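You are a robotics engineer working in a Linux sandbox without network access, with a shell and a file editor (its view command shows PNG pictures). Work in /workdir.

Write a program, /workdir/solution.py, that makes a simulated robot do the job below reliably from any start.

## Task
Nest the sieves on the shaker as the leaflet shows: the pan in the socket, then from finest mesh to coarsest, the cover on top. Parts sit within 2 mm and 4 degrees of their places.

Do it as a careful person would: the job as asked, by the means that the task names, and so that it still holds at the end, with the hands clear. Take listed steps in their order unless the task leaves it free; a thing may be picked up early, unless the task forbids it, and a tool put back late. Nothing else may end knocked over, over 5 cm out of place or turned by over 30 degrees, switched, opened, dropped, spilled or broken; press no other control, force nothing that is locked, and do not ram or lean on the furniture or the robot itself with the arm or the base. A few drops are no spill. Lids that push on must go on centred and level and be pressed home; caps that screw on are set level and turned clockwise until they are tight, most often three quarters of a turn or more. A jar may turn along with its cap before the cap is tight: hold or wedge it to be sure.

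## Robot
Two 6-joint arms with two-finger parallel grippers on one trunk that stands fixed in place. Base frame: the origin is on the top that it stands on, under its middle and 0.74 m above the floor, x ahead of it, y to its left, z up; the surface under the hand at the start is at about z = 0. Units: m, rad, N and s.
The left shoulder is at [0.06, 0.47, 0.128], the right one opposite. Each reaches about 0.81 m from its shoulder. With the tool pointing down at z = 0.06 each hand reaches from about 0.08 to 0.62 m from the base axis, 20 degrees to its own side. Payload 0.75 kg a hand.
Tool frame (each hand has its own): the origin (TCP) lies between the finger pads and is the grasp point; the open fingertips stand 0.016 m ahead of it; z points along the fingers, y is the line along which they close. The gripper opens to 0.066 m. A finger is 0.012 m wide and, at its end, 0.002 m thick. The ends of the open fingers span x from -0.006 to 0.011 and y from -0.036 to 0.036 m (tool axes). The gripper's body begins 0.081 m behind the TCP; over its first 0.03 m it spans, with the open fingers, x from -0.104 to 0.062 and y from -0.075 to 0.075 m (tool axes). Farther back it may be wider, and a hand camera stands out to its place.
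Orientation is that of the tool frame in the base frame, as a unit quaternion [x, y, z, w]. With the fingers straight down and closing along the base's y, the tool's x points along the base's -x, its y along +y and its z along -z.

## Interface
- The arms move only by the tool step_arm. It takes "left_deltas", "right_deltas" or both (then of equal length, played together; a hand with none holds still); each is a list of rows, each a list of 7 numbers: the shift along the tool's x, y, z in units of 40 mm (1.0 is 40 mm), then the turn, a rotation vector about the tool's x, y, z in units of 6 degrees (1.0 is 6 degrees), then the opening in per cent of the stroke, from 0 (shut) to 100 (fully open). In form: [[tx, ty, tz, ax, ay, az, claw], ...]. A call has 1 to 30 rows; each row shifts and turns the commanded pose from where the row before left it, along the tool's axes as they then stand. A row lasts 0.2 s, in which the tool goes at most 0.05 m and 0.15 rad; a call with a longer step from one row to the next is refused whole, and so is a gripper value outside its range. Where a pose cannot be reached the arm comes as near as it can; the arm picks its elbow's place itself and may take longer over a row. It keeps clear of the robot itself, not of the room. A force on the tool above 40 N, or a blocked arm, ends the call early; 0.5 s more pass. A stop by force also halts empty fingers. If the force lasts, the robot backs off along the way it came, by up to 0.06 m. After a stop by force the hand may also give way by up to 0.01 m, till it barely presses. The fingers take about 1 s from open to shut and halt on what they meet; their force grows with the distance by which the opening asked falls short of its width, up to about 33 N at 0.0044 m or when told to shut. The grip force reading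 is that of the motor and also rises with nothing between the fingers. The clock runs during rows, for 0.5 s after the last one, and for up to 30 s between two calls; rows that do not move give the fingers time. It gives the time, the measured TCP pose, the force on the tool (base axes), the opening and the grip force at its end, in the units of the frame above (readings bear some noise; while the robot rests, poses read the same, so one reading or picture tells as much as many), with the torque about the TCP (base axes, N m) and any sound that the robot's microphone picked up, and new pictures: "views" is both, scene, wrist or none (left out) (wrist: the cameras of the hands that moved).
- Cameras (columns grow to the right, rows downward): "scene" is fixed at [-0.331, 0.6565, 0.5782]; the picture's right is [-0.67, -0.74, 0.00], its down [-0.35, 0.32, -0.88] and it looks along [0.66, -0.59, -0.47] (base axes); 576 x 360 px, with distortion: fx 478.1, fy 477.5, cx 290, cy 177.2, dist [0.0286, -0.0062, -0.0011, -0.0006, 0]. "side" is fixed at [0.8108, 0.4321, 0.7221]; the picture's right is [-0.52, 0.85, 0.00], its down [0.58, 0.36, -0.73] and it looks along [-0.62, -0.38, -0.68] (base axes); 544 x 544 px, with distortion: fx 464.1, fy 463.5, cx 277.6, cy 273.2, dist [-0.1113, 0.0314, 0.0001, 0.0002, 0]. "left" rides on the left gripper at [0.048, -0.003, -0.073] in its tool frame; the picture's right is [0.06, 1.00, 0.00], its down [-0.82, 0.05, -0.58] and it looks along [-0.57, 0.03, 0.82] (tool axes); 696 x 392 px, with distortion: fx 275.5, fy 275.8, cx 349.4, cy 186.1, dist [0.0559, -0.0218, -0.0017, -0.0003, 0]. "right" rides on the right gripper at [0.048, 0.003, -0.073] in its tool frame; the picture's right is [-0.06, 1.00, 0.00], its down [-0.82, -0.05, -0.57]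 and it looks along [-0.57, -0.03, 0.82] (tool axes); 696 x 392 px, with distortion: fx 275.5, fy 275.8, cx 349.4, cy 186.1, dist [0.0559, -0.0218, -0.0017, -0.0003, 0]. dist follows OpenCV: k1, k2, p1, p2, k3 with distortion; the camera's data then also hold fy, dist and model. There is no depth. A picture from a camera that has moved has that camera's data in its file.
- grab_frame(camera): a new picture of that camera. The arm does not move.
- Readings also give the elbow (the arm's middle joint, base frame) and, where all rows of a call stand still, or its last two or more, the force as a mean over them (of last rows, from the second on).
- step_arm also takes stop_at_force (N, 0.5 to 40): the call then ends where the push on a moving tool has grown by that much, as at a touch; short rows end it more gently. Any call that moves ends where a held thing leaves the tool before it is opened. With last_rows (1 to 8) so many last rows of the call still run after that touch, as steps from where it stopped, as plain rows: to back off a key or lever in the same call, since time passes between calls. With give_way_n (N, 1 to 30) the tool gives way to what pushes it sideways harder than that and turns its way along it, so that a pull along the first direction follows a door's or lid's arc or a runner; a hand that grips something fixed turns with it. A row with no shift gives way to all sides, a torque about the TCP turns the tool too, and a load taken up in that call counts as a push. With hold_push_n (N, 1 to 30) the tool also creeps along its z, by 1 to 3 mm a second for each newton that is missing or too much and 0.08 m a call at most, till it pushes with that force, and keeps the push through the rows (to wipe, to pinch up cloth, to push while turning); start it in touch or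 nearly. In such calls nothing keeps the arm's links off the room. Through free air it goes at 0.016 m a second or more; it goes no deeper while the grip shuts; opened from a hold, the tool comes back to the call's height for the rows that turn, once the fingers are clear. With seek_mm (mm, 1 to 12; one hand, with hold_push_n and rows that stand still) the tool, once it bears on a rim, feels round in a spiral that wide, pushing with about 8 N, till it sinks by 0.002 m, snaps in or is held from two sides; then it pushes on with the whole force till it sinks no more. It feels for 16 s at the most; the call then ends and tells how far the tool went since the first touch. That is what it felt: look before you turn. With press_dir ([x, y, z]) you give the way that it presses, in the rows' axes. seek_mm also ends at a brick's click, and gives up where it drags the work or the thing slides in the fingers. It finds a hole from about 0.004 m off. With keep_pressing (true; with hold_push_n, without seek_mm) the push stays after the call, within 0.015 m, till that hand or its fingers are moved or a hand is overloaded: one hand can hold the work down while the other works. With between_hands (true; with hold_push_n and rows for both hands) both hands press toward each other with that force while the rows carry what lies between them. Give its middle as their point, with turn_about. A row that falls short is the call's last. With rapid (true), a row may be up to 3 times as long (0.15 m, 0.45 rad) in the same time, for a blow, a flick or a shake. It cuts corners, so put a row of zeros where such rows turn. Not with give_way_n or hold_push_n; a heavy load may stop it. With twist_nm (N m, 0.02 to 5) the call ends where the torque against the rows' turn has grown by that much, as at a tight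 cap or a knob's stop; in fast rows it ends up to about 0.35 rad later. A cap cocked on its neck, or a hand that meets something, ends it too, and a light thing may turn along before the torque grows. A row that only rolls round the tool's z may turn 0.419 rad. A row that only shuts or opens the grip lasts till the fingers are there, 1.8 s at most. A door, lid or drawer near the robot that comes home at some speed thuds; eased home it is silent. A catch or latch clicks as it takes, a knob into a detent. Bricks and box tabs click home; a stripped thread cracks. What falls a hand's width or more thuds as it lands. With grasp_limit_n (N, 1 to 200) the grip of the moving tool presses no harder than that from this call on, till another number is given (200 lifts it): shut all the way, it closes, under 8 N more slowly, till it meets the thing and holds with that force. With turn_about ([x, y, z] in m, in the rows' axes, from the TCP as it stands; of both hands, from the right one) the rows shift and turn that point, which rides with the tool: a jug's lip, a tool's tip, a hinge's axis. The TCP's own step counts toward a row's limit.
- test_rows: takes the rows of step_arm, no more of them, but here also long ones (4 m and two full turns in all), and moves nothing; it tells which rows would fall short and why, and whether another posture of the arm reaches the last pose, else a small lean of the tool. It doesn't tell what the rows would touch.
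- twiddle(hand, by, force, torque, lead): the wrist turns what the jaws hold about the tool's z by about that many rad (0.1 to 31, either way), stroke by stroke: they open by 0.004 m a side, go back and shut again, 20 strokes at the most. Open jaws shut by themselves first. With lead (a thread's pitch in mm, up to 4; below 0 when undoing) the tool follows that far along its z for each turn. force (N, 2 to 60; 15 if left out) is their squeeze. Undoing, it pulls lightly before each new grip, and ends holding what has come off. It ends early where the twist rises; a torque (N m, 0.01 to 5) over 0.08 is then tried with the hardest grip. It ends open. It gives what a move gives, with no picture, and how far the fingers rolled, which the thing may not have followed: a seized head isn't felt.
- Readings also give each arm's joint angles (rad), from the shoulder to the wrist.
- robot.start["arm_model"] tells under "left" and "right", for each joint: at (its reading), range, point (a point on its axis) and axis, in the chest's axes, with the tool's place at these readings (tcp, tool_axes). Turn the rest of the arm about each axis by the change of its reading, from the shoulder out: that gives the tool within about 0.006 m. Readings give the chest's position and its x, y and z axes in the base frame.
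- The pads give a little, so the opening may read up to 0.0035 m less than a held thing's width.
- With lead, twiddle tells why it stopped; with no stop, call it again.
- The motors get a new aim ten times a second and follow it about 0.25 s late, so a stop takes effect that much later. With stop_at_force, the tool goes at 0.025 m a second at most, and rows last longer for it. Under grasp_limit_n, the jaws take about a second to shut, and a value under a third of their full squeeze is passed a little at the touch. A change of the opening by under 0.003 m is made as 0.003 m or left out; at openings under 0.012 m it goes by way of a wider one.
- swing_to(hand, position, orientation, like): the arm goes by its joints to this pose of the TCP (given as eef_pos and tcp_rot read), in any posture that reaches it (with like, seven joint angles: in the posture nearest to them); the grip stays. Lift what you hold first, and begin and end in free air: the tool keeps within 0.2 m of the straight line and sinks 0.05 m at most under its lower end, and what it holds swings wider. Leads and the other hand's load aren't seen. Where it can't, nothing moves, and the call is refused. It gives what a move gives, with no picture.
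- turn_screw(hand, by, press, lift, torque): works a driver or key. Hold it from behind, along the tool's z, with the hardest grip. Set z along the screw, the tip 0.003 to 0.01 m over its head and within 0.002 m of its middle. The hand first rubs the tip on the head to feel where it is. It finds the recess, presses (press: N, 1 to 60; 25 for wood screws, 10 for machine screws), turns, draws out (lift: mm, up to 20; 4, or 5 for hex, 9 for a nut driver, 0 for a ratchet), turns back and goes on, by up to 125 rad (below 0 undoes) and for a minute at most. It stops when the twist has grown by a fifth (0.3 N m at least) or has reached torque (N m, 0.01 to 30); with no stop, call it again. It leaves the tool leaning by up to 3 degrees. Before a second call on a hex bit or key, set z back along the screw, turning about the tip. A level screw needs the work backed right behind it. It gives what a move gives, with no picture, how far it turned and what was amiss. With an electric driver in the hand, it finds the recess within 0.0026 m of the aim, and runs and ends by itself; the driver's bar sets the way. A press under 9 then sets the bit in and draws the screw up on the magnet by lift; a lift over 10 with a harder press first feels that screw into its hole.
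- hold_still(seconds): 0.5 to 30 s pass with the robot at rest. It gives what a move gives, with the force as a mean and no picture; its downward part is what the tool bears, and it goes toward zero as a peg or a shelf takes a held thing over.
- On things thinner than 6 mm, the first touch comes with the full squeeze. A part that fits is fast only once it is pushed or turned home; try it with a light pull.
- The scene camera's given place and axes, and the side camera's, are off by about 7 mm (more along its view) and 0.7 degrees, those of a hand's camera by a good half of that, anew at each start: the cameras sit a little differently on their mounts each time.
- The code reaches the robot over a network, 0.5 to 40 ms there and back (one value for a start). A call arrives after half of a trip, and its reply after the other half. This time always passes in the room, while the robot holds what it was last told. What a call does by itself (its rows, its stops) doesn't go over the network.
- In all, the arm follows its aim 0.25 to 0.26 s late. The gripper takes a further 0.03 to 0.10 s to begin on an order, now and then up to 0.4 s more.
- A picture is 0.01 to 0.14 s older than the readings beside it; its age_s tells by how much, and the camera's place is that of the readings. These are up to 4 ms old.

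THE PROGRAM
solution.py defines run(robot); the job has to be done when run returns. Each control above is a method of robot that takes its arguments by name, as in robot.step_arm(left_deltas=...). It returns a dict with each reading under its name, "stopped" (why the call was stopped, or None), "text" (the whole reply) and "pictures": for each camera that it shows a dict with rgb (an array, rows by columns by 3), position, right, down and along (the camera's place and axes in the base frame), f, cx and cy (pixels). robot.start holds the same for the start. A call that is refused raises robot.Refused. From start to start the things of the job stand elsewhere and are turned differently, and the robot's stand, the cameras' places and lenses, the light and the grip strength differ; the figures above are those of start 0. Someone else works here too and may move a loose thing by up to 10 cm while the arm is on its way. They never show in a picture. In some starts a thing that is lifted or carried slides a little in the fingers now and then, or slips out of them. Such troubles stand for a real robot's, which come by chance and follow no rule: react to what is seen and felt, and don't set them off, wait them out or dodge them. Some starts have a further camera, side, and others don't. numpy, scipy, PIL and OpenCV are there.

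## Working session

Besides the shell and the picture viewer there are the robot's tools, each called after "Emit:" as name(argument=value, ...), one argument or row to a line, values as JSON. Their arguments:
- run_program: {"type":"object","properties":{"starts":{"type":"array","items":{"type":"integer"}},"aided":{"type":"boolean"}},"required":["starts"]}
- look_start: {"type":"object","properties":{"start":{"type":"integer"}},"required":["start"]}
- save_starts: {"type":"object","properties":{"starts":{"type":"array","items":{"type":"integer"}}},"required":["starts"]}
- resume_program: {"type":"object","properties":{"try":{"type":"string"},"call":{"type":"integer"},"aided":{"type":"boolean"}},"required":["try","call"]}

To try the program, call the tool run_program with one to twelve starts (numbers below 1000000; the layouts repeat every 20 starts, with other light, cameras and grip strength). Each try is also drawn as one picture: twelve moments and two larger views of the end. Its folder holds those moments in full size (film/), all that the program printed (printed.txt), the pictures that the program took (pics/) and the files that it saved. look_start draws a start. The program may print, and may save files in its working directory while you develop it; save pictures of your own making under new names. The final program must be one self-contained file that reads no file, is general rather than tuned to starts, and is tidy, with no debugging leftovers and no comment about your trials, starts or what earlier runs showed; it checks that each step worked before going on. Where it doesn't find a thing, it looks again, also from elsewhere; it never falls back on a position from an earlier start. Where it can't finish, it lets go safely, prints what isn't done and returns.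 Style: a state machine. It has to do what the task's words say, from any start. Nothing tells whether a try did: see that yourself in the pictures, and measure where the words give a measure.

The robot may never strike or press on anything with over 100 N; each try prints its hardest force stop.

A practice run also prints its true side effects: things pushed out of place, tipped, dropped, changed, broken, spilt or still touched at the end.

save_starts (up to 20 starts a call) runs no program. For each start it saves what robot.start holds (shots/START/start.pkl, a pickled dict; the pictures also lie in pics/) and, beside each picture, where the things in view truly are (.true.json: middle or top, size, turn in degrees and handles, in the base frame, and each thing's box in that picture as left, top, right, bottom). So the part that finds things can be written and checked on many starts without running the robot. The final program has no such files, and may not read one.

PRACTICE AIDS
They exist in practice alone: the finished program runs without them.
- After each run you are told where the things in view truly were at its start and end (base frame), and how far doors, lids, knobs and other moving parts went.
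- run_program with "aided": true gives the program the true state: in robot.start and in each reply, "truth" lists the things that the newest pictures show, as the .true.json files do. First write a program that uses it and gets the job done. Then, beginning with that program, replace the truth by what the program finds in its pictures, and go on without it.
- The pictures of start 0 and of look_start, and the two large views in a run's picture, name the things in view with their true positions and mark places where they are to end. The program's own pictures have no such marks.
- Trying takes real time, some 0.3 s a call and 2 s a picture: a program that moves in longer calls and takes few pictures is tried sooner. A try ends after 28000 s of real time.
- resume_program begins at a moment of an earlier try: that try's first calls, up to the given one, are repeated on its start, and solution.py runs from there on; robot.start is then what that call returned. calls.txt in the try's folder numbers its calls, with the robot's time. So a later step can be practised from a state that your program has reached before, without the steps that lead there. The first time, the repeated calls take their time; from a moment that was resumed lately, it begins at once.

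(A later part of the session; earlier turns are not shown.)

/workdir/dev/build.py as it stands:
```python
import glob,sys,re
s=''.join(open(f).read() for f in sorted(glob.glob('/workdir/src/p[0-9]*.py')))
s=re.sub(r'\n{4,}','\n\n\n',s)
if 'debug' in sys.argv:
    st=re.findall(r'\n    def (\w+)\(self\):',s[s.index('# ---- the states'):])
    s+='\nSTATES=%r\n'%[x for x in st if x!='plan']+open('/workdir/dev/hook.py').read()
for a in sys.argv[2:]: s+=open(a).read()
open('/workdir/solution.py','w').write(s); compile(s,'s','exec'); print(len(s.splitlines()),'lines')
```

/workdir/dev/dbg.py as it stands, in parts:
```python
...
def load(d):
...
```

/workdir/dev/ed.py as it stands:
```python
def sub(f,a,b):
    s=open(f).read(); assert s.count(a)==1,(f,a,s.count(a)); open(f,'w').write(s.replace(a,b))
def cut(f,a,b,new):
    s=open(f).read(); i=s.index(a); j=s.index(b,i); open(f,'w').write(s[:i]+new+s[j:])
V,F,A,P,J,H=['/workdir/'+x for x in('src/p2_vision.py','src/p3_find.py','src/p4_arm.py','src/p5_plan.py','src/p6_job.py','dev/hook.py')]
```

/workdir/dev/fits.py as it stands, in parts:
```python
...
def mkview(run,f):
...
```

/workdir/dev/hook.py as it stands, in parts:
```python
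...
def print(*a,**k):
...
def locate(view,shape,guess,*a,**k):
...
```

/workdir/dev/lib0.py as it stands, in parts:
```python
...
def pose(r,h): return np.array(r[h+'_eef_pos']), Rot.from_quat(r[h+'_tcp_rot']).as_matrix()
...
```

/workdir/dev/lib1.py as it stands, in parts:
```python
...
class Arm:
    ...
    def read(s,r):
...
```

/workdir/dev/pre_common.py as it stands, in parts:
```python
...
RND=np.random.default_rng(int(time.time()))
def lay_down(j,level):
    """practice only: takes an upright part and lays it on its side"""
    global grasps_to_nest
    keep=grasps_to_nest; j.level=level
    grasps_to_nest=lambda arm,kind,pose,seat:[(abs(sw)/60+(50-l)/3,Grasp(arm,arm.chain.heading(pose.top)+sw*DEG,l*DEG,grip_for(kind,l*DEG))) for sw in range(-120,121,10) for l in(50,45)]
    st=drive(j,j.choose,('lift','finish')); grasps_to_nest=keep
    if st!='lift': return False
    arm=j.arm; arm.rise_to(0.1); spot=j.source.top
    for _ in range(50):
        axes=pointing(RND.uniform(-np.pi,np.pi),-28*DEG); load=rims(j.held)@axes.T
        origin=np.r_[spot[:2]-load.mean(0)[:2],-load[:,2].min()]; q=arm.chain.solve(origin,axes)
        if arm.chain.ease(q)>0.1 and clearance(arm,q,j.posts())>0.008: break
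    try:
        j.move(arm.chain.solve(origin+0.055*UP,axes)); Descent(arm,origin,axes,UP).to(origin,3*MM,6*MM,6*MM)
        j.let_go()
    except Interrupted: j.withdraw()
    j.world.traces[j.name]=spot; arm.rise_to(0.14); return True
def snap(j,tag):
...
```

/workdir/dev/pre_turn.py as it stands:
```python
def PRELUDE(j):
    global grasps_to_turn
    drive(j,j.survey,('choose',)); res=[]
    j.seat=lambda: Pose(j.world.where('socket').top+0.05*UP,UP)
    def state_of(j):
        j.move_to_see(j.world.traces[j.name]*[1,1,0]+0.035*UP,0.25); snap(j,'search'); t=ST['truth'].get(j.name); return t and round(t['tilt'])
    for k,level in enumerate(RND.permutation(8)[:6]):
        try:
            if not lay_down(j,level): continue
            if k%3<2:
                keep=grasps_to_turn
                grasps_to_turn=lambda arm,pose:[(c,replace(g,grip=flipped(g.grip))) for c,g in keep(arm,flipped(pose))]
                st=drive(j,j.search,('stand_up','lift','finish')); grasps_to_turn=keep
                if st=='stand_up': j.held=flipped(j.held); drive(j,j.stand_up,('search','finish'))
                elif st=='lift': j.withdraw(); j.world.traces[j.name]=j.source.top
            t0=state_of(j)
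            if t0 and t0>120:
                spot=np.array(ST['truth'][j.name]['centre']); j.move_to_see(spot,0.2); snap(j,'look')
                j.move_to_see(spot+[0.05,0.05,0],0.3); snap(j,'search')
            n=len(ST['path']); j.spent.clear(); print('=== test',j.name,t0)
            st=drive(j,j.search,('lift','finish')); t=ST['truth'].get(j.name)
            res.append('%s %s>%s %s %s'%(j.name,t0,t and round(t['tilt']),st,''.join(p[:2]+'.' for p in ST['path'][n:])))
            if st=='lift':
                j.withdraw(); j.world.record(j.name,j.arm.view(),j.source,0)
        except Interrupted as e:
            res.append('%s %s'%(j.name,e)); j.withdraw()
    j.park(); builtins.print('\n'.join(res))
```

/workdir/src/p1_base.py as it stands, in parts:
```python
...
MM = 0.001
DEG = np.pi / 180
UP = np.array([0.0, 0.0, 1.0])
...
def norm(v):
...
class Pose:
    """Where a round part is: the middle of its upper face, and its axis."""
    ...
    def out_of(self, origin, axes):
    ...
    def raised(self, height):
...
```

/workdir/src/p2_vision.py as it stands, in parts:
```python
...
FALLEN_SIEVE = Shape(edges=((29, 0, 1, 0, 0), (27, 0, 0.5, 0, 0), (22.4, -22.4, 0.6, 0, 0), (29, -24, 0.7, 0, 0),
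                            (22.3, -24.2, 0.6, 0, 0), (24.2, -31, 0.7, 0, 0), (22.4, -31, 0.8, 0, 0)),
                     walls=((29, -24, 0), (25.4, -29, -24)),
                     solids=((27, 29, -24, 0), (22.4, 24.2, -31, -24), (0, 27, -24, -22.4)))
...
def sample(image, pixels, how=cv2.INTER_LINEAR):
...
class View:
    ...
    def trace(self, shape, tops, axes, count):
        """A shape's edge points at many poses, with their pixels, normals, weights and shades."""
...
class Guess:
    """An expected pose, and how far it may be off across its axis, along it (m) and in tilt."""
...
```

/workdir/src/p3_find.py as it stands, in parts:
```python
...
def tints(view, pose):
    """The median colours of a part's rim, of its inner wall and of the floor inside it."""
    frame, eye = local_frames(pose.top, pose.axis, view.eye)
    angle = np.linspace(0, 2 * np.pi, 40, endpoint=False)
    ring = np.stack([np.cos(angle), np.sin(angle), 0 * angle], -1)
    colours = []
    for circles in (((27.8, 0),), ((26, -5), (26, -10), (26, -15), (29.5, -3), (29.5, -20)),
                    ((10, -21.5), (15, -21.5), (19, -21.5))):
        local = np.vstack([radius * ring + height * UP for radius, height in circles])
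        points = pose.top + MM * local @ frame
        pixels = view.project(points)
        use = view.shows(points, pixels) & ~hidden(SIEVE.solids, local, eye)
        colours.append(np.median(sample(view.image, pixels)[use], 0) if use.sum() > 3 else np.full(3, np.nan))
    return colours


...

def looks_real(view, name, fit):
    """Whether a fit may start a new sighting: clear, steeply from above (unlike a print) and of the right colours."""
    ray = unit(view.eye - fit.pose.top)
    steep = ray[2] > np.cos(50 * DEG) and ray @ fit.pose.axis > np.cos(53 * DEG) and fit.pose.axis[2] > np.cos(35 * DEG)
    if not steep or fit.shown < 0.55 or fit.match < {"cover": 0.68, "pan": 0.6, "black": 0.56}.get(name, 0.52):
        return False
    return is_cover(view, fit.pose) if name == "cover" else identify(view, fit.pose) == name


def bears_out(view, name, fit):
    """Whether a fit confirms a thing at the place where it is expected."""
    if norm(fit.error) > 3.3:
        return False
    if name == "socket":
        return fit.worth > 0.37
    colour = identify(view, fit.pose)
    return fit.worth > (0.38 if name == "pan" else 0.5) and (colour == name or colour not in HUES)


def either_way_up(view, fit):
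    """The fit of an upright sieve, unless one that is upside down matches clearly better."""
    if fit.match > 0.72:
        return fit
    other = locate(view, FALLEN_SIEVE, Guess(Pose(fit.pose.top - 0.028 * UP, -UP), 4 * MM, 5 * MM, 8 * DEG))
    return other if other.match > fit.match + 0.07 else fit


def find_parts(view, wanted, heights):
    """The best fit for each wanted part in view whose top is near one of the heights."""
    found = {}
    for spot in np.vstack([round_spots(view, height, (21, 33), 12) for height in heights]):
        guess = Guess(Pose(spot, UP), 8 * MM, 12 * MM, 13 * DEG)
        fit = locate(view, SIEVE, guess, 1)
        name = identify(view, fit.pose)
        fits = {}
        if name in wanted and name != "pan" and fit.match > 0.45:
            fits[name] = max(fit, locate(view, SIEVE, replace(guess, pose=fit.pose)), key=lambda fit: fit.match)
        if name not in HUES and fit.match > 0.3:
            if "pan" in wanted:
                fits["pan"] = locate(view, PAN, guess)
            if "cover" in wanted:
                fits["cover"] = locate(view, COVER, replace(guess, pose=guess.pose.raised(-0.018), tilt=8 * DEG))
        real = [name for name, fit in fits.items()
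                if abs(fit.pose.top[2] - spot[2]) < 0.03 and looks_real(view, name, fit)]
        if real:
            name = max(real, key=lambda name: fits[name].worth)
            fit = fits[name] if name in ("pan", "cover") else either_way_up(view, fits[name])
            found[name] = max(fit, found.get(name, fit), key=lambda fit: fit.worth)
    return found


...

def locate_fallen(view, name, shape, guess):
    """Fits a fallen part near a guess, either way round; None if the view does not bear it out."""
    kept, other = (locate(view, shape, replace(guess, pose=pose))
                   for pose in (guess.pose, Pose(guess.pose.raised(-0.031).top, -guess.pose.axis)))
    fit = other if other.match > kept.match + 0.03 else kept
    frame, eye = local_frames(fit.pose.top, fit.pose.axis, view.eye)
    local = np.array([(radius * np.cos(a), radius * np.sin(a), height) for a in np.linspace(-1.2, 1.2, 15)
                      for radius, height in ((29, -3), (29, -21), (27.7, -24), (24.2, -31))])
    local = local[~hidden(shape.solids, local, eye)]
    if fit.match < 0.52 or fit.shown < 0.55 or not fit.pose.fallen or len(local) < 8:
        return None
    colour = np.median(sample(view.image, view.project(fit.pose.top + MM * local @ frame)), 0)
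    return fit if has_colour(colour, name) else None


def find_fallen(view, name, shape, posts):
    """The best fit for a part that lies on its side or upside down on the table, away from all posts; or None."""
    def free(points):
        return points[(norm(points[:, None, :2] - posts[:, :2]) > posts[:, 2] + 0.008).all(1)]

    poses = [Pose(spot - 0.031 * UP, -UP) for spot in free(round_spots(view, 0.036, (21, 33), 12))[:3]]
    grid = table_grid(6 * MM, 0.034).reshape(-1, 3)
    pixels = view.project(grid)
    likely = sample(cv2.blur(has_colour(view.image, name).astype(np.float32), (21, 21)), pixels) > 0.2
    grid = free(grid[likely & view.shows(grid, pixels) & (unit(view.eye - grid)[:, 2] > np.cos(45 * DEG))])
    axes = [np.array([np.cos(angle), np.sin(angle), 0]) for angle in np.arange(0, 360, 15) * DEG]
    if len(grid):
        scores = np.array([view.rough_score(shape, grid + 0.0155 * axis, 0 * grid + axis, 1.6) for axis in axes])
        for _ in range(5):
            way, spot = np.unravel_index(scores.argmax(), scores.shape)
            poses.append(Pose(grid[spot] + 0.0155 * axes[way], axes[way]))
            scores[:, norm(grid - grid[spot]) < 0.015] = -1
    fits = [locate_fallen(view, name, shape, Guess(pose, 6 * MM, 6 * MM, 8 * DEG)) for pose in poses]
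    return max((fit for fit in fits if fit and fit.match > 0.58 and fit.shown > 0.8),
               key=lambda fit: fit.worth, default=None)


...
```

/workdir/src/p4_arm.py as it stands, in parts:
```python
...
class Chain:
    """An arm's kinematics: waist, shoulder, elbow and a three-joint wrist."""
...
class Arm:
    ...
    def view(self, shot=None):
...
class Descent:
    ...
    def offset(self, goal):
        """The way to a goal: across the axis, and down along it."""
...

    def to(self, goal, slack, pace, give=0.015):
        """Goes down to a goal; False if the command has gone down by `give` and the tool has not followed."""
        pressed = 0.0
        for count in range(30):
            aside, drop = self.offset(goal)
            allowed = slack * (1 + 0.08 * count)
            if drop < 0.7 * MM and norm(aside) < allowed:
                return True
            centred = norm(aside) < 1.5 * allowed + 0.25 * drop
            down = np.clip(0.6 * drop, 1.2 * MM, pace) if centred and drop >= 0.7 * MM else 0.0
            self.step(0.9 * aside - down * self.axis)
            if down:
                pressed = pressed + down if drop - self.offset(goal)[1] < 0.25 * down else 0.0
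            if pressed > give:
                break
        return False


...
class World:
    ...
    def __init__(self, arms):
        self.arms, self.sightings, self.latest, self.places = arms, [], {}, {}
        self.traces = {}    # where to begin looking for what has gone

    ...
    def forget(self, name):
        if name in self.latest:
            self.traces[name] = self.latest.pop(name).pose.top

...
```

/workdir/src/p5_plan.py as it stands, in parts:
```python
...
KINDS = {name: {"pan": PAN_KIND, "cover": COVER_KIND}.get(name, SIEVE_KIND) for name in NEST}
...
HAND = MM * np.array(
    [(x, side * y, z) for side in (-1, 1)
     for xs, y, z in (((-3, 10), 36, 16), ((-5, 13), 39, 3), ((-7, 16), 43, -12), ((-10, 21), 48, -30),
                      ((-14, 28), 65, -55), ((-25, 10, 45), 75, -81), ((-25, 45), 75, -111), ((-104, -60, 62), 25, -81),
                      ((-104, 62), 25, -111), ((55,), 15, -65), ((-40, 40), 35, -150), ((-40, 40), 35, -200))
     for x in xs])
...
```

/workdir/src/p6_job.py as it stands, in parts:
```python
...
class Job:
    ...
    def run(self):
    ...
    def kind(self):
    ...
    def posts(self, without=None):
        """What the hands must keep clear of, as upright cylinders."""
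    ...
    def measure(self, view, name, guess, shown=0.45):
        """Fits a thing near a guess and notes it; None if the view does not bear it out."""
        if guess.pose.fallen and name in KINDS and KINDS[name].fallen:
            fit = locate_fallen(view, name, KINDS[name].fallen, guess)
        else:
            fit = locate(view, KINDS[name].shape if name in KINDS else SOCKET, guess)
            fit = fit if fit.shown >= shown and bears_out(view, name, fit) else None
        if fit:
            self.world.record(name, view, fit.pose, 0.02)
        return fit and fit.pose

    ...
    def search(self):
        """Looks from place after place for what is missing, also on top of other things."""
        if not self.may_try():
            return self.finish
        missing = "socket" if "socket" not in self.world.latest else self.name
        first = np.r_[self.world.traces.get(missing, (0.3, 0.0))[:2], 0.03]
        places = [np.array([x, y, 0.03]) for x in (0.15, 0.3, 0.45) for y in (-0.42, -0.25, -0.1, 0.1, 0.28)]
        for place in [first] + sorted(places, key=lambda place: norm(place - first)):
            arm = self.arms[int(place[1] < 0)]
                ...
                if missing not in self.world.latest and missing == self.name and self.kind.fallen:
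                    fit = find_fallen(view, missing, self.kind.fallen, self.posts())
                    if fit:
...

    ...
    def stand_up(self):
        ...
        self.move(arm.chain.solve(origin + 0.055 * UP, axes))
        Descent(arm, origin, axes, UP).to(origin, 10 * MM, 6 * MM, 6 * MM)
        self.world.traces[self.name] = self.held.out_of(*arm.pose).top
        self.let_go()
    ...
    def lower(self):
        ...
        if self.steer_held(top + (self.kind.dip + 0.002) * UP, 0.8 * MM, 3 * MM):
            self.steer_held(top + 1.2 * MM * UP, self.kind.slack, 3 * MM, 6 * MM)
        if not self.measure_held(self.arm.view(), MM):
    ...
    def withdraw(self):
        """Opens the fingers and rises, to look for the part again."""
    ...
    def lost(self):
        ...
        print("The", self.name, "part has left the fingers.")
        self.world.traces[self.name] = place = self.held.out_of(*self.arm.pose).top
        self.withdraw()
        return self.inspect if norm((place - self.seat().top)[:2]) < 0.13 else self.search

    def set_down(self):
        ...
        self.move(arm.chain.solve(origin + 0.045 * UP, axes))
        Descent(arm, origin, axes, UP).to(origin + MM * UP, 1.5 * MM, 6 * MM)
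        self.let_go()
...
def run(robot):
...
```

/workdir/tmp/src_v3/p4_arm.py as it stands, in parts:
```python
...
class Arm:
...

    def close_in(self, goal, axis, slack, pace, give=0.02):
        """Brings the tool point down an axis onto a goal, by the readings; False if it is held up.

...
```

```bash
cd /workdir; cat > tmp/e.py <<'E'
import sys; sys.path.insert(0,'dev')
from ed import *
sub(A,'''give=0.015):
        """Goes down to a goal; False if the command has gone down by `give` and the tool has not followed."""''','''give=0.02):
        """Goes down to a goal; False if the tool falls behind its command by `give`, as when it bears on something."""''')
sub(A,'''            if down:
                pressed = pressed + down if drop - self.offset(goal)[1] < 0.25 * down else 0.0
''','''            pressed = max(pressed + down - (drop - self.offset(goal)[1]), 0.0)
''')
sub(J,'self.kind.slack, 3 * MM, 6 * MM)','self.kind.slack, 3 * MM, 7 * MM)')
sub(J,'.to(origin, 10 * MM, 6 * MM, 6 * MM)','.to(origin, 10 * MM, 6 * MM, 10 * MM)')
sub(J,'.to(origin + MM * UP, 1.5 * MM, 6 * MM)','.to(origin + MM * UP, 1.5 * MM, 6 * MM, 12 * MM)')
sub(A,'self.traces = {}    # where to begin looking for what has gone','self.traces = {}    # the last known poses of what has gone')
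sub(A,'self.latest.pop(name).pose.top','self.latest.pop(name).pose')
sub(J,'self.world.traces[self.name] = self.held.out_of(*arm.pose).top','self.world.traces[self.name] = self.held.out_of(*arm.pose)')
sub(J,'''place = self.held.out_of(*self.arm.pose).top
        self.withdraw()
        return self.inspect if norm((place - self''','''trace = self.held.out_of(*self.arm.pose)
        self.withdraw()
        return self.inspect if norm((trace.top - self''')
sub(J,'''        first = np.r_[self.world.traces.get(missing, (0.3, 0.0))[:2], 0.03]
''','''        trace = self.world.traces.get(missing, Pose(np.array([0.3, 0.0, 0.0]), UP))
        first = np.r_[trace.top[:2], 0.03]
''')
sub(J,'find_fallen(view, missing, self.kind.fallen, self.posts())','find_fallen(view, missing, self.kind.fallen, self.posts(), trace.axis * [1, 1, 0])')
sub(J,'locate_fallen(view, name, KINDS[name].fallen, guess)','locate_fallen(view, name, KINDS[name].fallen, guess, guess.pose.axis)')
cut(F,'def locate_fallen','    frame, eye','''def locate_fallen(view, name, shape, guess, likely):
    """Fits a fallen part near a guess, either way round but favouring a likely axis; None if it is not there."""
    poses = guess.pose, Pose(guess.pose.raised(-0.031).top, -guess.pose.axis)
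    fit = max((locate(view, shape, replace(guess, pose=pose)) for pose in poses),
              key=lambda fit: fit.match + 0.05 * fit.pose.axis @ likely)
''')
sub(F,'def find_fallen(view, name, shape, posts):','def find_fallen(view, name, shape, posts, likely):')
sub(F,'''    likely = sample(cv2''','''    tinted = sample(cv2''')
sub(F,'grid[likely &','grid[tinted &')
sub(F,'''Guess(pose, 6 * MM, 6 * MM, 8 * DEG)) for pose in poses]
    return max((fit for fit in fits if fit and fit.match > 0.58 and fit.shown > 0.8),
               key=lambda fit: fit.worth, default=None)''','''Guess(pose, 6 * MM, 6 * MM, 8 * DEG), likely) for pose in poses]
    return max((fit for fit in fits if fit and fit.match > 0.58 and fit.shown > 0.8),
               key=lambda fit: fit.worth + 0.05 * fit.pose.axis @ likely, default=None)''')
sub('dev/pre_common.py','j.world.traces[j.name]=spot','j.world.traces[j.name]=Pose(spot,UP)')
sub('dev/pre_turn.py','j.world.traces[j.name]*','j.world.traces[j.name].top*')
sub('dev/pre_turn.py','j.world.traces[j.name]=j.source.top','j.world.traces[j.name]=j.source')
sub('dev/pre_turn.py','enumerate(RND.permutation(8)[:6])','enumerate([0,*(1+RND.permutation(7)[:2]),0,0])')
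sub('dev/pre_turn.py','k%3<2','k in(1,4)')
sub('dev/pre_turn.py',"    j.seat=","    j.inspect=j.choose\n    j.seat=")
E
python3 tmp/e.py; sed -n '125,300p' runs/026_start5/debug.txt | grep -v 'nudge' | cut -c1-150 | head -60;  sed -n '/=== test green/,/stand_up/p' runs/026_start8/debug.txt | grep -v 'nudge' | cut -c1-150 | head -30
```

```text
=== test green 180
> search green left try 0
     travel 1 to [259.9 245.3 244.2] short [ 0.7  1.2 -6.7]
   scan pic 18 {'orange': 0.78, 'green': 0.6, 'cover': 0.88, 'red': 0.77} True
> choose green left try 1
     travel 1 to [269.3 233.7 105.6] short [ 1.3 -0.4  6.7]
   scan pic 19 {'orange': 0.85} True
   fit#10 pic19 FALLEN_SIEVE m0.55 s1.00 d [-1.   0.5  6.8] tilt [0.4 2.3] tool [-18.2  -2.4 114.4]
   fit#11 pic19 FALLEN_SIEVE m0.65 s1.00 d [  5.1  -4.5 -10.3] tilt [-4.2  1.8] tool [-22.4  -2.9  99.7]
   grasp cost 0.0 lean 55 swerve 54 offsets [ 0.6  0.1  0.2 -1.7 -0.6 -0.2]
> search green left try 2
     travel 1 to [257.  247.8 244.2] short [ 1.6 -0.4 -7.6]
   scan pic 20 {'orange': 0.8, 'cover': 0.89, 'red': 0.81} True
   fallen pic 20 ('m0.70', array([271.1, 231.2,   6.9]), array([ 12.2,  -1. , -99.2]))
> choose green left try 3
     travel 1 to [270.9 233.9 122.8] short [ 0.4 -0.3  7.4]
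   scan pic 21 {'orange': 0.83, 'green': 0.66} True
   grasp cost 18.5 lean 40 swerve 40 offsets [ 0.6  0.   0.3 -1.7 -0.7 -0.2]
> reach green left try 4
     travel 2 to [250.5 229.5  50.4] short [ 3.  -2.   6.6]
   fit#12 pic22 SIEVE m0.50 s0.94 d [-4.2  3.8 26.1] tilt [0.4 0.1] tool [ 8.3  5.8 27.2]
> withdraw green left try 4
> choose green left try 4
     travel 1 to [271.9 229.4 122. ] short [-1.6  1.7  2.2]
   scan pic 23 {'orange': 0.83, 'cover': 0.81} True
   fit#13 pic23 SIEVE m0.68 s1.00 d [-0.3  0.5  1.7] tilt [-4.  -1.2] tool [-23.4  -1.8 114.4]
   grasp cost 16.0 lean 40 swerve 70 offsets [ 0.6  0.   0.3 -1.7 -0.7 -0.2]
> reach green left try 5
     travel 2 to [252.1 219.7  52.5] short [ 1.3 -1.7  6.5]
   fit#14 pic24 SIEVE m0.52 s0.97 d [-3.1  3.3 24.6] tilt [0.2 0.1] tool [ 5.3  7.  32.1]
> withdraw green left try 5
> choose green left try 5
     travel 1 to [271.5 229.8 123.7] short [-1.5  1.3  2.1]
   scan pic 25 {'orange': 0.82, 'cover': 0.81} True
   fit#15 pic25 SIEVE m0.66 s1.00 d [ 0.3  0.2 -0.4] tilt [-5.2 -0.7] tool [-23.8  -1.3 116.3]
   grasp cost 16.5 lean 40 swerve 50 offsets [ 0.6  0.   0.2 -1.7 -0.7 -0.1]
> reach green left try 6
     travel 2 to [250.2 226.2  51.8] short [ 1.4 -2.2  6.3]
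   fit#16 pic26 SIEVE m0.43 s0.94 d [-2.7  3.  23. ] tilt [2.4 0.3] tool [ 7.4  6.3 32.2]
> withdraw green left try 6
> choose green left try 6
     travel 1 to [271.9 229.9 123.4] short [-1.2  1.5  3.8]
   scan pic 27 {'orange': 0.82, 'cover': 0.81} True
   fit#17 pic27 SIEVE m0.71 s1.00 d [-0.1 -0.2  0. ] tilt [-3.8 -1.2] tool [-24.9  -2.  117.4]
   grasp cost 19.8 lean 40 swerve -30 offsets [ 0.6  0.   0.2 -1.7 -0.6 -0.1]
> reach green left try 7
     travel 1 to [265.4 243.3  53.7] short [-1.  -1.7 -0.1]
   fit#18 pic28 SIEVE m0.45 s1.00 d [-4.3 -2.5 27.4] tilt [-2.5 -2. ] tool [-1.6 -0.9 25.6]
> withdraw green left try 7
> choose green left try 7
     travel 1 to [271.8 229.7 123.4] short [0.1 1.6 2.5]
   scan pic 29 {'orange': 0.82} True
   fit#19 pic29 SIEVE m0.67 s1.00 d [-0.2 -0.2  0. ] tilt [-3.5 -0. ] tool [-22.8  -2.  116.3]
   grasp cost 18.0 lean 35 swerve 20 offsets [ 0.6  0.1  0.2 -1.7 -0.6 -0.1]
> reach green left try 8
     travel 1 to [255.4 234.1  54.2] short [ 4.1 -0.5  2.4]
   fit#20 pic30 SIEVE m0.34 s0.94 d [-3.7 -9.8 21. ] tilt [-0.2 -2.2] tool [  5.1 -11.2  31.5]
> withdraw green left try 8
> choose green left try 8
     travel 1 to [271.6 229.5 123.3] short [-1.1  1.3  2.9]
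=== test green 180
> search green left try 0
     travel 1 to [296.2 313.6 244.4] short [ 5.3 -1.5 -8.4]
   scan pic 20 {'red': 0.86, 'green': 0.61, 'cover': 0.9} True
> choose green left try 1
     travel 1 to [311.8 309.6 132.7] short [-0.8  0.2  1.1]
   scan pic 21 {'red': 0.87, 'cover': 0.89} True
   fit#14 pic21 SIEVE m0.66 s1.00 d [  2.   -6.4 -11.4] tilt [-10.6  10.3] tool [-31.6  -6.  125.3]
   grasp cost 25.3 lean 20 swerve -20 offsets [ 0.5 -0.2  0.5 -2.8 -0.4  1.1]
> reach green left try 2
     travel 1 to [300.9 315.8  50.7] short [ 0.8 -3.1  0.1]
   fit#15 pic22 SIEVE m0.34 s0.98 d [11.   6.2  8.5] tilt [-16.1   4.9] tool [ 6.5 15.  43. ]
> withdraw green left try 2
> choose green left try 2
     travel 1 to [313.8 303.6 120. ] short [-1.9  2.  -3. ]
   scan pic 23 {'red': 0.85, 'cover': 0.88} True
   fit#16 pic23 SIEVE m0.68 s1.00 d [ 6.1 28.1  3.9] tilt [-7.7  1.9] tool [-14.7  24.7 108.8]
   grasp cost 0.0 lean 20 swerve 10 offsets [ 0.5 -0.2  0.5 -2.8 -0.4  1.1]
> search green left try 3
     travel 1 to [298.1 313.9 244.4] short [  2.9  -0.1 -12.6]
   scan pic 24 {'red': 0.85, 'cover': 0.89, 'green': 0.79} True
> choose green left try 4
     travel 1 to [313.  332.  127.2] short [-0.3 -0.5  0.9]
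   scan pic 25 {'red': 0.87, 'cover': 0.84} True
   fit#17 pic25 FALLEN_SIEVE m0.80 s1.00 d [ 0.2 -1.  -2. ] tilt [-0.1 -0.4] tool [-25.1  -2.2 116.7]
   fit#18 pic25 FALLEN_SIEVE m0.66 s1.00 d [-0.5 -0.7 -9.1] tilt [-3.5 -0.6] tool [-20.1  -2.2  93.3]
   grasp cost 0.0 lean -25 swerve 249 offsets [ 0.4 -0.3  0.6 -2.7 -0.4  1.1]
> reach green left try 5
     travel 1 to [302.  318.3  79.8] short [-1.1  1.6 -7.4]
   fit#19 pic26 FALLEN_SIEVE m0.90 s1.00 d [ 2.4 -1.8  1.8] tilt [ 0.2 -0.2] tool [-11.2   6.   62.9]
```

```bash
cd /workdir; cat > tmp/e.py <<'E'
import sys; sys.path.insert(0,'dev')
from ed import *
cut(F,'def either_way_up','def find_parts','''def either_way_up(view, fit):
    """The fit of an upright sieve, unless that of one upside down is clearly better."""
    if fit.match > 0.72 and not sunk(fit.pose):
        return fit
    ray = view.eye - fit.pose.top
    skirt = fit.pose.top + ray * max(0.036 - fit.pose.top[2], 0) / ray[2]
    other = locate(view, FALLEN_SIEVE, Guess(Pose(skirt - 0.03 * UP, -UP), 4 * MM, 5 * MM, 10 * DEG))
    return other if other.match > fit.match + (-0.03 if sunk(fit.pose) else 0.07) else fit


''')
sub(F,'def looks_real','''def sunk(pose):
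    """Whether a sieve or the pan with this pose would reach well below the table."""
    return pose.raised(-0.0155).top[2] < 0.004


def looks_real''')
sub(F,'''    if norm(fit.error) > 3.3:
''','''    if norm(fit.error) > 3.3 or (name != "cover" and sunk(fit.pose)):
''')
sub(F,'fit.match + 0.05 * fit.pose.axis @ likely)','fit.match + 0.05 * fit.pose.axis @ likely - sunk(fit.pose))')
E
python3 tmp/e.py; cat > tmp/t.py <<'E'
__name__='x'
exec(open('/workdir/dev/fits.py').read())
for run,ns in(('runs/026_start5',(18,19,20,21,23,25)),('runs/026_start8',(20,21,23,24,25))):
  L=pickle.load(open(run+'/log.pkl','rb'))
  for f in L['scans']:
    if f['n'] in ns:
        v=mkview(run,f); g=find_parts(v,('green',),(0.036,)).get('green'); t=L['truth'][f['n']-1]['green']
        h=locate_fallen(v,'green',FALLEN_SIEVE,Guess(Pose(np.array(t['centre'])-0.0155*UP,-UP),6*MM,6*MM,6*DEG),-UP)
        print(f['n'],t['centre'],t['tilt'],[x and (round(x.match,2),x.pose.top/MM,x.pose.axis) for x in(g,h)])
E
python3 tmp/t.py;  python3 dev/build.py debug dev/pre_common.py dev/pre_turn.py
```

```text
18 [0.269, 0.23, 0.026] 180 [(np.float64(0.73), array([270.87, 229.77,   8.23]), array([ 0.13, -0.09, -0.99])), (np.float64(0.72), array([268.04, 231.13,   8.44]), array([-0.02,  0.  , -1.  ]))]
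19 [0.269, 0.23, 0.026] 180 [None, (np.float64(0.76), array([268.5 , 231.18,   9.57]), array([-0.01, -0.01, -1.  ]))]
20 [0.269, 0.23, 0.026] 180 [None, (np.float64(0.71), array([269.23, 231.78,   8.76]), array([ 0.01,  0.02, -1.  ]))]
21 [0.269, 0.23, 0.026] 180 [(np.float64(0.77), array([268.73, 231.23,   9.06]), array([ 0.  , -0.01, -1.  ])), (np.float64(0.77), array([268.36, 231.08,   9.21]), array([-0.01, -0.02, -1.  ]))]
23 [0.269, 0.23, 0.026] 180 [None, (np.float64(0.75), array([268.02, 231.61,   9.02]), array([-0., -0., -1.]))]
25 [0.269, 0.23, 0.026] 180 [None, (np.float64(0.77), array([268.45, 231.68,   9.12]), array([ 0., -0., -1.]))]
20 [0.311, 0.301, 0.026] 180 [(np.float64(0.77), array([312.37, 306.43,  10.13]), array([ 0.16,  0.02, -0.99])), (np.float64(0.77), array([310.82, 303.94,  10.31]), array([ 0.09, -0.11, -0.99]))]
21 [0.311, 0.301, 0.026] 180 [None, (np.float64(0.79), array([309.78, 305.07,  10.71]), array([ 0.  ,  0.01, -1.  ]))]
23 [0.316, 0.324, 0.026] 180 [None, (np.float64(0.84), array([314.55, 328.56,  10.27]), array([-0.01,  0.01, -1.  ]))]
24 [0.316, 0.324, 0.026] 180 [None, (np.float64(0.79), array([314.75, 328.94,   9.49]), array([ 0.  , -0.01, -1.  ]))]
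25 [0.316, 0.324, 0.026] 180 [None, (np.float64(0.81), array([314.54, 328.19,   8.88]), array([-0.  , -0.01, -1.  ]))]
1763 lines
```

Emit:
run_program(
  starts=[5,11,2],
  aided=true,
)

```text
start 5: the program ran to its end; ended at 1141 s after 784 calls; force stops 0; side effects: none; picture: runs/027_start5/film.png
truly, at the start (base frame, m): sieve shaker middle [0.35, -0.09, 0.042], turned -90.0 degrees; receiver pan middle [0.255, -0.346, 0.026], turned 142.0 degrees; purple test sieve middle [0.441, 0.16, 0.021], turned 177.0 degrees; blue test sieve middle [0.409, -0.264, 0.026], turned 53.0 degrees; green test sieve middle [0.27, 0.229, 0.026], turned -99.0 degrees; yellow test sieve middle [0.255, -0.231, 0.026], turned -149.0 degrees; orange test sieve middle [0.354, 0.141, 0.026], turned -1.0 degrees; red test sieve middle [0.372, 0.262, 0.026], turned 28.0 degrees; black test sieve middle [0.424, -0.389, 0.023], turned -86.0 degrees; sieve cover middle [0.266, 0.093, 0.024], turned 50.0 degrees; wide sieve board middle [0.33, 0.16, 0.005], turned -90.0 degrees; short sieve board middle [0.333, -0.308, 0.005], turned -94.0 degrees; sieve nest leaflet middle [0.59, 0.226, 0.133], turned -88.0 degrees
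truly, at the end (base frame, m): sieve shaker middle [0.35, -0.09, 0.042], turned -90.0 degrees; receiver pan middle [0.26, -0.41, 0.023], turned -6.0 degrees; purple test sieve middle [0.467, 0.172, 0.016], turned -37.0 degrees; blue test sieve middle [0.41, -0.264, 0.026], turned 53.0 degrees; green test sieve middle [0.27, 0.229, 0.026], turned -99.0 degrees; yellow test sieve middle [0.256, -0.23, 0.026], turned -149.0 degrees; orange test sieve middle [0.354, 0.141, 0.026], turned -1.0 degrees; red test sieve middle [0.404, 0.23, 0.026], turned -143.0 degrees; black test sieve middle [0.425, -0.391, 0.023], turned -87.0 degrees; sieve cover middle [0.266, 0.093, 0.024], turned 50.0 degrees; short sieve board middle [0.334, -0.308, 0.005], turned -94.0 degrees; wide sieve board middle [0.33, 0.16, 0.005], turned -90.0 degrees; sieve nest leaflet middle [0.59, 0.226, 0.133], turned -88.0 degrees
pan 90>0 lift se.ch.re.gr.st.se.ch.re.gr.st.se.ch.re.gr.st.se.ch.re.gr.
red 0>0 lift se.ch.re.gr.
purple 0>0 lift se.ch.re.gr.
pan 90>0 lift se.ch.re.gr.st.se.ch.re.gr.st.se.ch.re.gr.st.se.ch.re.gr.
pan 180>16 lift se.ch.re.gr.st.se.ch.re.gr.
END level 0 pics 90 cpu 270 {'search': 15, 'stand_up': 8, 'withdraw': 6} [] gauges None

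start 11: the program ran to its end; ended at 1228 s after 824 calls; force stops 0; side effects: none; picture: runs/027_start11/film.png
truly, at the start (base frame, m): sieve shaker middle [0.34, -0.039, 0.042], turned 106.0 degrees; receiver pan middle [0.283, -0.333, 0.026], turned -179.0 degrees; purple test sieve middle [0.39, 0.249, 0.026], turned 31.0 degrees; blue test sieve middle [0.349, -0.207, 0.026], turned 0.0 degrees; green test sieve middle [0.229, 0.289, 0.023], turned -97.0 degrees; yellow test sieve middle [0.257, -0.253, 0.026], turned 84.0 degrees; orange test sieve middle [0.409, 0.115, 0.026], turned 47.0 degrees; red test sieve middle [0.287, 0.21, 0.026], turned -90.0 degrees; black test sieve middle [0.378, -0.305, 0.026], turned -94.0 degrees; sieve cover middle [0.287, 0.122, 0.024], turned -90.0 degrees; wide sieve board middle [0.33, 0.21, 0.005], turned -90.0 degrees; short sieve board middle [0.338, -0.257, 0.005], turned -94.0 degrees; sieve nest leaflet middle [0.581, 0.259, 0.133], turned -92.0 degrees
truly, at the end (base frame, m): sieve shaker middle [0.34, -0.039, 0.042], turned 106.0 degrees; receiver pan middle [0.265, -0.296, 0.026], turned 141.0 degrees; purple test sieve middle [0.435, 0.264, 0.022], turned -59.0 degrees; blue test sieve middle [0.349, -0.206, 0.026], turned -1.0 degrees; green test sieve middle [0.229, 0.289, 0.023], turned -97.0 degrees; yellow test sieve middle [0.156, -0.241, 0.016], turned -136.0 degrees; orange test sieve middle [0.409, 0.115, 0.026], turned 47.0 degrees; red test sieve middle [0.287, 0.21, 0.026], turned -90.0 degrees; black test sieve middle [0.378, -0.303, 0.026], turned -94.0 degrees; sieve cover middle [0.287, 0.122, 0.024], turned -90.0 degrees; short sieve board middle [0.339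, -0.255, 0.005], turned -94.0 degrees; wide sieve board middle [0.33, 0.21, 0.005], turned -90.0 degrees; sieve nest leaflet middle [0.581, 0.259, 0.133], turned -92.0 degrees
pan 92>0 lift se.ch.re.gr.st.se.ch.re.gr.
purple 17>17 lift se.ch.re.gr.
yellow 90>0 lift se.ch.re.gr.st.re.lo.wi.se.ch.re.gr.st.se.ch.re.gr.st.re.lo.wi.se.ch.re.gr.
pan 90>0 lift se.ch.re.gr.st.re.lo.wi.se.ch.re.gr.st.re.ch.se.ch.re.gr.st.se.ch.re.gr.
pan 180>0 lift se.ch.re.gr.st.re.ch.se.ch.re.gr.st.se.ch.re.gr.
END level 0 pics 97 cpu 294 {'search': 16, 'stand_up': 10, 'withdraw': 9, 'recover': 5, 'lost': 3} ['A move ended early: stopped in row 8 (right hand): the held thing left the tool; the comma', 'The yellow part has left the fingers.', 'A move ended early: stopped in row 6 (right hand): the held thing left the tool; the comma', 'The yellow part has left the fingers.', 'A move ended early: stopped in row 26 (right hand): the held thing left the tool; the comm', 'The pan part has left the fingers.', 'A move ended early: the pose is out of reach', 'A move ended early: the pose is out of reach'] gauges None

start 2: the program ran to its end; ended at 1288 s after 892 calls; force stops 1, the hardest at 40 N; side effects: none; picture: runs/027_start2/film.png
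truly, at the start (base frame, m): sieve shaker middle [0.286, -0.077, 0.042], turned 5.0 degrees; receiver pan middle [0.287, -0.346, 0.026], turned -103.0 degrees; purple test sieve middle [0.436, 0.181, 0.022], turned -119.0 degrees; blue test sieve middle [0.421, -0.295, 0.026], turned -20.0 degrees; green test sieve middle [0.396, 0.272, 0.026], turned 166.0 degrees; yellow test sieve middle [0.337, -0.276, 0.026], turned 7.0 degrees; orange test sieve middle [0.434, 0.086, 0.022], turned -147.0 degrees; red test sieve middle [0.281, 0.112, 0.026], turned -96.0 degrees; black test sieve middle [0.37, -0.365, 0.026], turned -103.0 degrees; sieve cover middle [0.3, 0.274, 0.024], turned -147.0 degrees; wide sieve board middle [0.33, 0.16, 0.005], turned -90.0 degrees; short sieve board middle [0.338, -0.312, 0.005], turned -103.0 degrees; sieve nest leaflet middle [0.609, 0.146, 0.133], turned -88.0 degrees
truly, at the end (base frame, m): sieve shaker middle [0.286, -0.077, 0.042], turned 5.0 degrees; receiver pan middle [0.287, -0.406, 0.023], turned 177.0 degrees; purple test sieve middle [0.436, 0.181, 0.022], turned -119.0 degrees; blue test sieve middle [0.431, -0.291, 0.026], turned -19.0 degrees; green test sieve middle [0.395, 0.274, 0.026], turned -165.0 degrees; yellow test sieve middle [0.382, -0.258, 0.026], turned 127.0 degrees; orange test sieve middle [0.434, 0.086, 0.022], turned -147.0 degrees; red test sieve middle [0.281, 0.112, 0.026], turned -96.0 degrees; black test sieve middle [0.381, -0.361, 0.026], turned -101.0 degrees; sieve cover middle [0.3, 0.274, 0.024], turned -147.0 degrees; short sieve board middle [0.347, -0.309, 0.005], turned -101.0 degrees; wide sieve board middle [0.33, 0.159, 0.005], turned -90.0 degrees
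pan 90>14 lift se.ch.re.gr.st.se.ch.re.gr.st.se.ch.re.gr.
green 180>0 lift se.ch.re.gr.st.se.ch.re.gr.st.se.ch.re.gr.
yellow 0>0 lift se.ch.re.gr.
pan 90>0 lift se.ch.re.gr.st.se.ch.re.gr.st.re.ch.se.ch.re.gr.st.se.ch.re.gr.
pan 180>17 lift se.ch.re.re.ch.re.gr.st.se.ch.re.gr.
END level 0 pics 98 cpu 284 {'search': 15, 'stand_up': 10, 'withdraw': 5, 'recover': 2} ['A move ended early: the pose is out of reach', 'A move ended early: stopped in row 1 (right hand): the force on the tool passed its limit '] gauges None
```

```bash
cd /workdir; grep -B32 'force on the tool' runs/027_start2/debug.txt | cut -c1-150; python3 - <<'E'
exec(open('/workdir/dev/dbg.py').read())
for run in('runs/027_start2','runs/027_start11'):
    L=pickle.load(open(run+'/log.pkl','rb')); ms=L['moves']
    for i,m in enumerate(ms):
        if m['state']=='recover' and ms[i-1]['state']=='stand_up':
            for p in ms[i-2:i]:
                c=Chain(L['start'],p['arm']); o,a=c.pose(p['aim']); print(run[-2:],p['n'],p['held'],p['aim'],(o/MM).round(),a[:,2],'lowest',((o+HAND@a.T)[:,2].min()/MM).round())
    print(c.limits)
E
```

```text
     travel 1 to [ 293.4 -331.6   73.9] short [-4.9 -4.2 -1.6]
   fit#76 pic89 FALLEN_PAN m0.87 s1.00 d [-0.1  0.9  2.1] tilt [3.8 3.6] tool [-20.8  -2.9  64.7]
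   fit#77 pic89 FALLEN_PAN m0.46 s1.00 d [-0.5 -0.7  2. ] tilt [-3.5 -4.1] tool [-5.2 -2.6 37.9]
     nudge [-0.8 -6.9  0. ] [ 3.1 -1.5  0.9] got [ 2.8 -5.1 -4.1] lag [ -2. -25.   2.  -5. -11.   0.] 
     nudge [-3.5 -1.9  0. ] [ 0.7 -0.7 -0.6] got [-3.8 -2.6 -0.7] lag [ -1. -25.  -2.  -1.  -6.   4.] 
     nudge dq [0. 5. 5. 0. 0. 0.] got [-1.  -0.6 -0.8] lag [  1. -19.  -1.  -2.  -3.   6.] 
     nudge dq [0. 5. 0. 0. 0. 0.] got [-0.8 -0.5 -0.8] lag [  2. -13.  -5.  -3.   0.   8.] 
     nudge dq [0. 5. 0. 0. 0. 0.] got [-0.  0. -0.] lag [ 2. -9. -4. -3. -1. -0.] 
     nudge dq [0. 5. 0. 0. 0. 0.] got [0. 0. 0.] lag [ 1. -4. -4. -2. -1. -0.] 
     nudge dq [0. 5. 0. 0. 0. 0.] got [-0.  -0.  -0.2] lag [ 1.  1. -5. -2. -0. -0.] 
     nudge dq [0. 5. 0. 0. 0. 0.] got [-0. -0. -0.] lag [-1.  6. -5. -1. -0. -2.] 
     nudge dq [0. 5. 0. 0. 0. 0.] got [-0.6 -0.5 -1.8] lag [ 2.  3. -4. -2. -2.  4.] 
     nudge dq [  5.  27.   5.  -1. -31.  13.] got [ 2.2  0.9 -7.8] lag [  6.   4.   1.  -4. -13.  10.] 
     nudge dq [  4.  10.   6.  -1. -18.   8.] got [ 0.4  1.9 -4.7] lag [ 5.  8. -2. -6. -8.  5.] 
     nudge dq [-1.  4.  3. -2. -8.  1.] got [ 0.6  0.1 -2.2] lag [  3.   4.   2.  -7. -11.   5.] 
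     nudge dq [-1.  0.  5. -2. -6.  0.] got [-1.1 -0.3 -1.9] lag [  2.   3.  -0.  -8. -10.   4.] 
   fit#78 pic90 FALLEN_PAN m0.81 s1.00 d [-1.3 -0.8 -0.1] tilt [1.9 2. ] tool [-11.8   1.6  40.7]
   fit#79 pic90 FALLEN_PAN m0.42 s1.00 d [-0.3  0.1  0.1] tilt [-1.4 -1.5] tool [ 1.1  0.9 12.5]
     nudge dq [  1.  21.  14.  -4. -35.  10.] got [-1.   0.4 -9.3] lag [  0.   6.  -2.  -6. -11.  -1.] 
     nudge dq [ -1.  19.   7.  -4. -26.   6.] got [ 0.9 -0.  -7.8] lag [-1.  8. -5. -4. -6.  0.] 
     nudge dq [ -1.   7.   4.  -2. -10.   3.] got [ 0.1 -0.1 -2.8] lag [-2.  8. -4. -4. -6.  1.] 
     nudge dq [-0.  3.  2. -1. -4.  1.] got [-0.5 -0.1 -0.4] lag [-3. 11. -4. -5. -8.  2.] 
     nudge dq [-1.  4.  0. -1. -4.  1.] got [ 0.1 -0.1 -0.2] lag [ -4.  14.  -4.  -5. -11.   4.] 
     nudge dq [-0.  4.  0. -1. -4.  1.] got [ 0.   0.  -0.1] lag [ -4.  18.  -4.  -6. -14.   9.] 
     nudge dq [-0.  4.  0. -1. -4.  2.] got [ 0.1  0.  -0.1] lag [ -6.  21.  -4.  -5. -17.  11.] 
     nudge dq [-0.  3.  1. -0. -4.  2.] got [-0.  -0.  -0.1] lag [ -7.  25.  -4.  -5. -19.  13.] 
     nudge dq [-1.  4.  1. -0. -3.  2.] got [ 0.2 -0.  -0.2] lag [ -6.  27.  -2.  -7. -23.  19.] 
     nudge dq [-0.  3.  1. -1. -4.  3.] got [ 0.1 -0.1  0. ] lag [ -7.  31.  -2.  -7. -24.  23.] 
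     nudge dq [ 0.  3.  1. -0. -3.  3.] got [ 0.1  0.  -0.1] lag [ -6.  34.  -0.  -8. -27.  31.] 
     nudge dq [ 0.  3.  2. -1. -3.  4.] got [-0. -0. -0.] lag [ -8.  36.   2.  -7. -31.  32.] 
     nudge dq [-0.  3.  2. -0. -4.  4.] got [ 0.1 -0.  -0. ] lag [ -8.  38.   4.  -8. -34.  36.] 
     nudge dq [ 0.  2.  2. -0. -4.  4.] got [ 0.1 -0.1 -0.1] lag [ -8.  40.   6.  -8. -38.  40.] 
A move ended early: stopped in row 1 (right hand): the force on the tool passed its limit at 40 N (the readings are from after the stop); the commande
t2 1 True [ 1.21  0.13  2.59 -1.14  1.1   2.65] [ 278. -349.   31.] [ 0.7  -0.43 -0.57] lowest 13.0
t2 2 False [ 1.2   0.1   2.58 -1.19  1.11  2.68] [ 288. -340.   44.] [ 0.74 -0.39 -0.54] lowest 25.0
[[-3.05 -1.82  0.03 -3.05 -1.83 -3.05]
 [ 3.05  1.22  3.11  3.05  2.2   3.05]]
11 2 True [ 1.04 -0.15  2.52 -0.57  0.56 -1.93] [ 247. -262.   33.] [ 0.38  0.08 -0.92] lowest 16.0
11 9 True [ 1.04 -0.31  2.45 -0.42  0.75 -2.12] [ 248. -262.   88.] [ 0.39  0.1  -0.92] lowest 72.0
11 3 True [ 0.68 -0.05  2.04  0.22  1.31  0.85] [ 259. -257.  117.] [-0.25  0.07 -0.97] lowest 100.0
11 28 True [ 0.72 -0.05  1.96  0.13  1.47  0.96] [ 252. -266.  139.] [-0.26 -0.05 -0.96] lowest 118.0
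11 3 True [ 0.83 -0.21  2.25 -0.43  1.22 -1.24] [ 284. -341.  115.] [ 0.23 -0.33 -0.92] lowest 98.0
11 26 True [-0.15 -0.06  2.52  1.07  1.21 -2.43] [ 288. -339.   86.] [-0.01  0.83 -0.56] lowest 68.0
11 1 True [ 0.12 -0.02  2.83  1.8   0.85 -2.73] [ 266. -298.   33.] [ 0.29  0.77 -0.57] lowest 15.0
11 2 False [ 0.11 -0.05  2.82  1.81  0.86 -2.72] [ 276. -298.   42.] [ 0.32  0.78 -0.54] lowest 25.0
11 1 True [ 0.11 -0.04  2.83  1.8   0.85 -2.73] [ 270. -298.   37.] [ 0.3   0.77 -0.56] lowest 20.0
11 2 False [ 0.1  -0.05  2.82  1.8   0.88 -2.73] [ 275. -297.   46.] [ 0.32  0.79 -0.53] lowest 28.0
[[-3.05 -1.82  0.03 -3.05 -1.83 -3.05]
 [ 3.05  1.22  3.11  3.05  2.2   3.05]]
```

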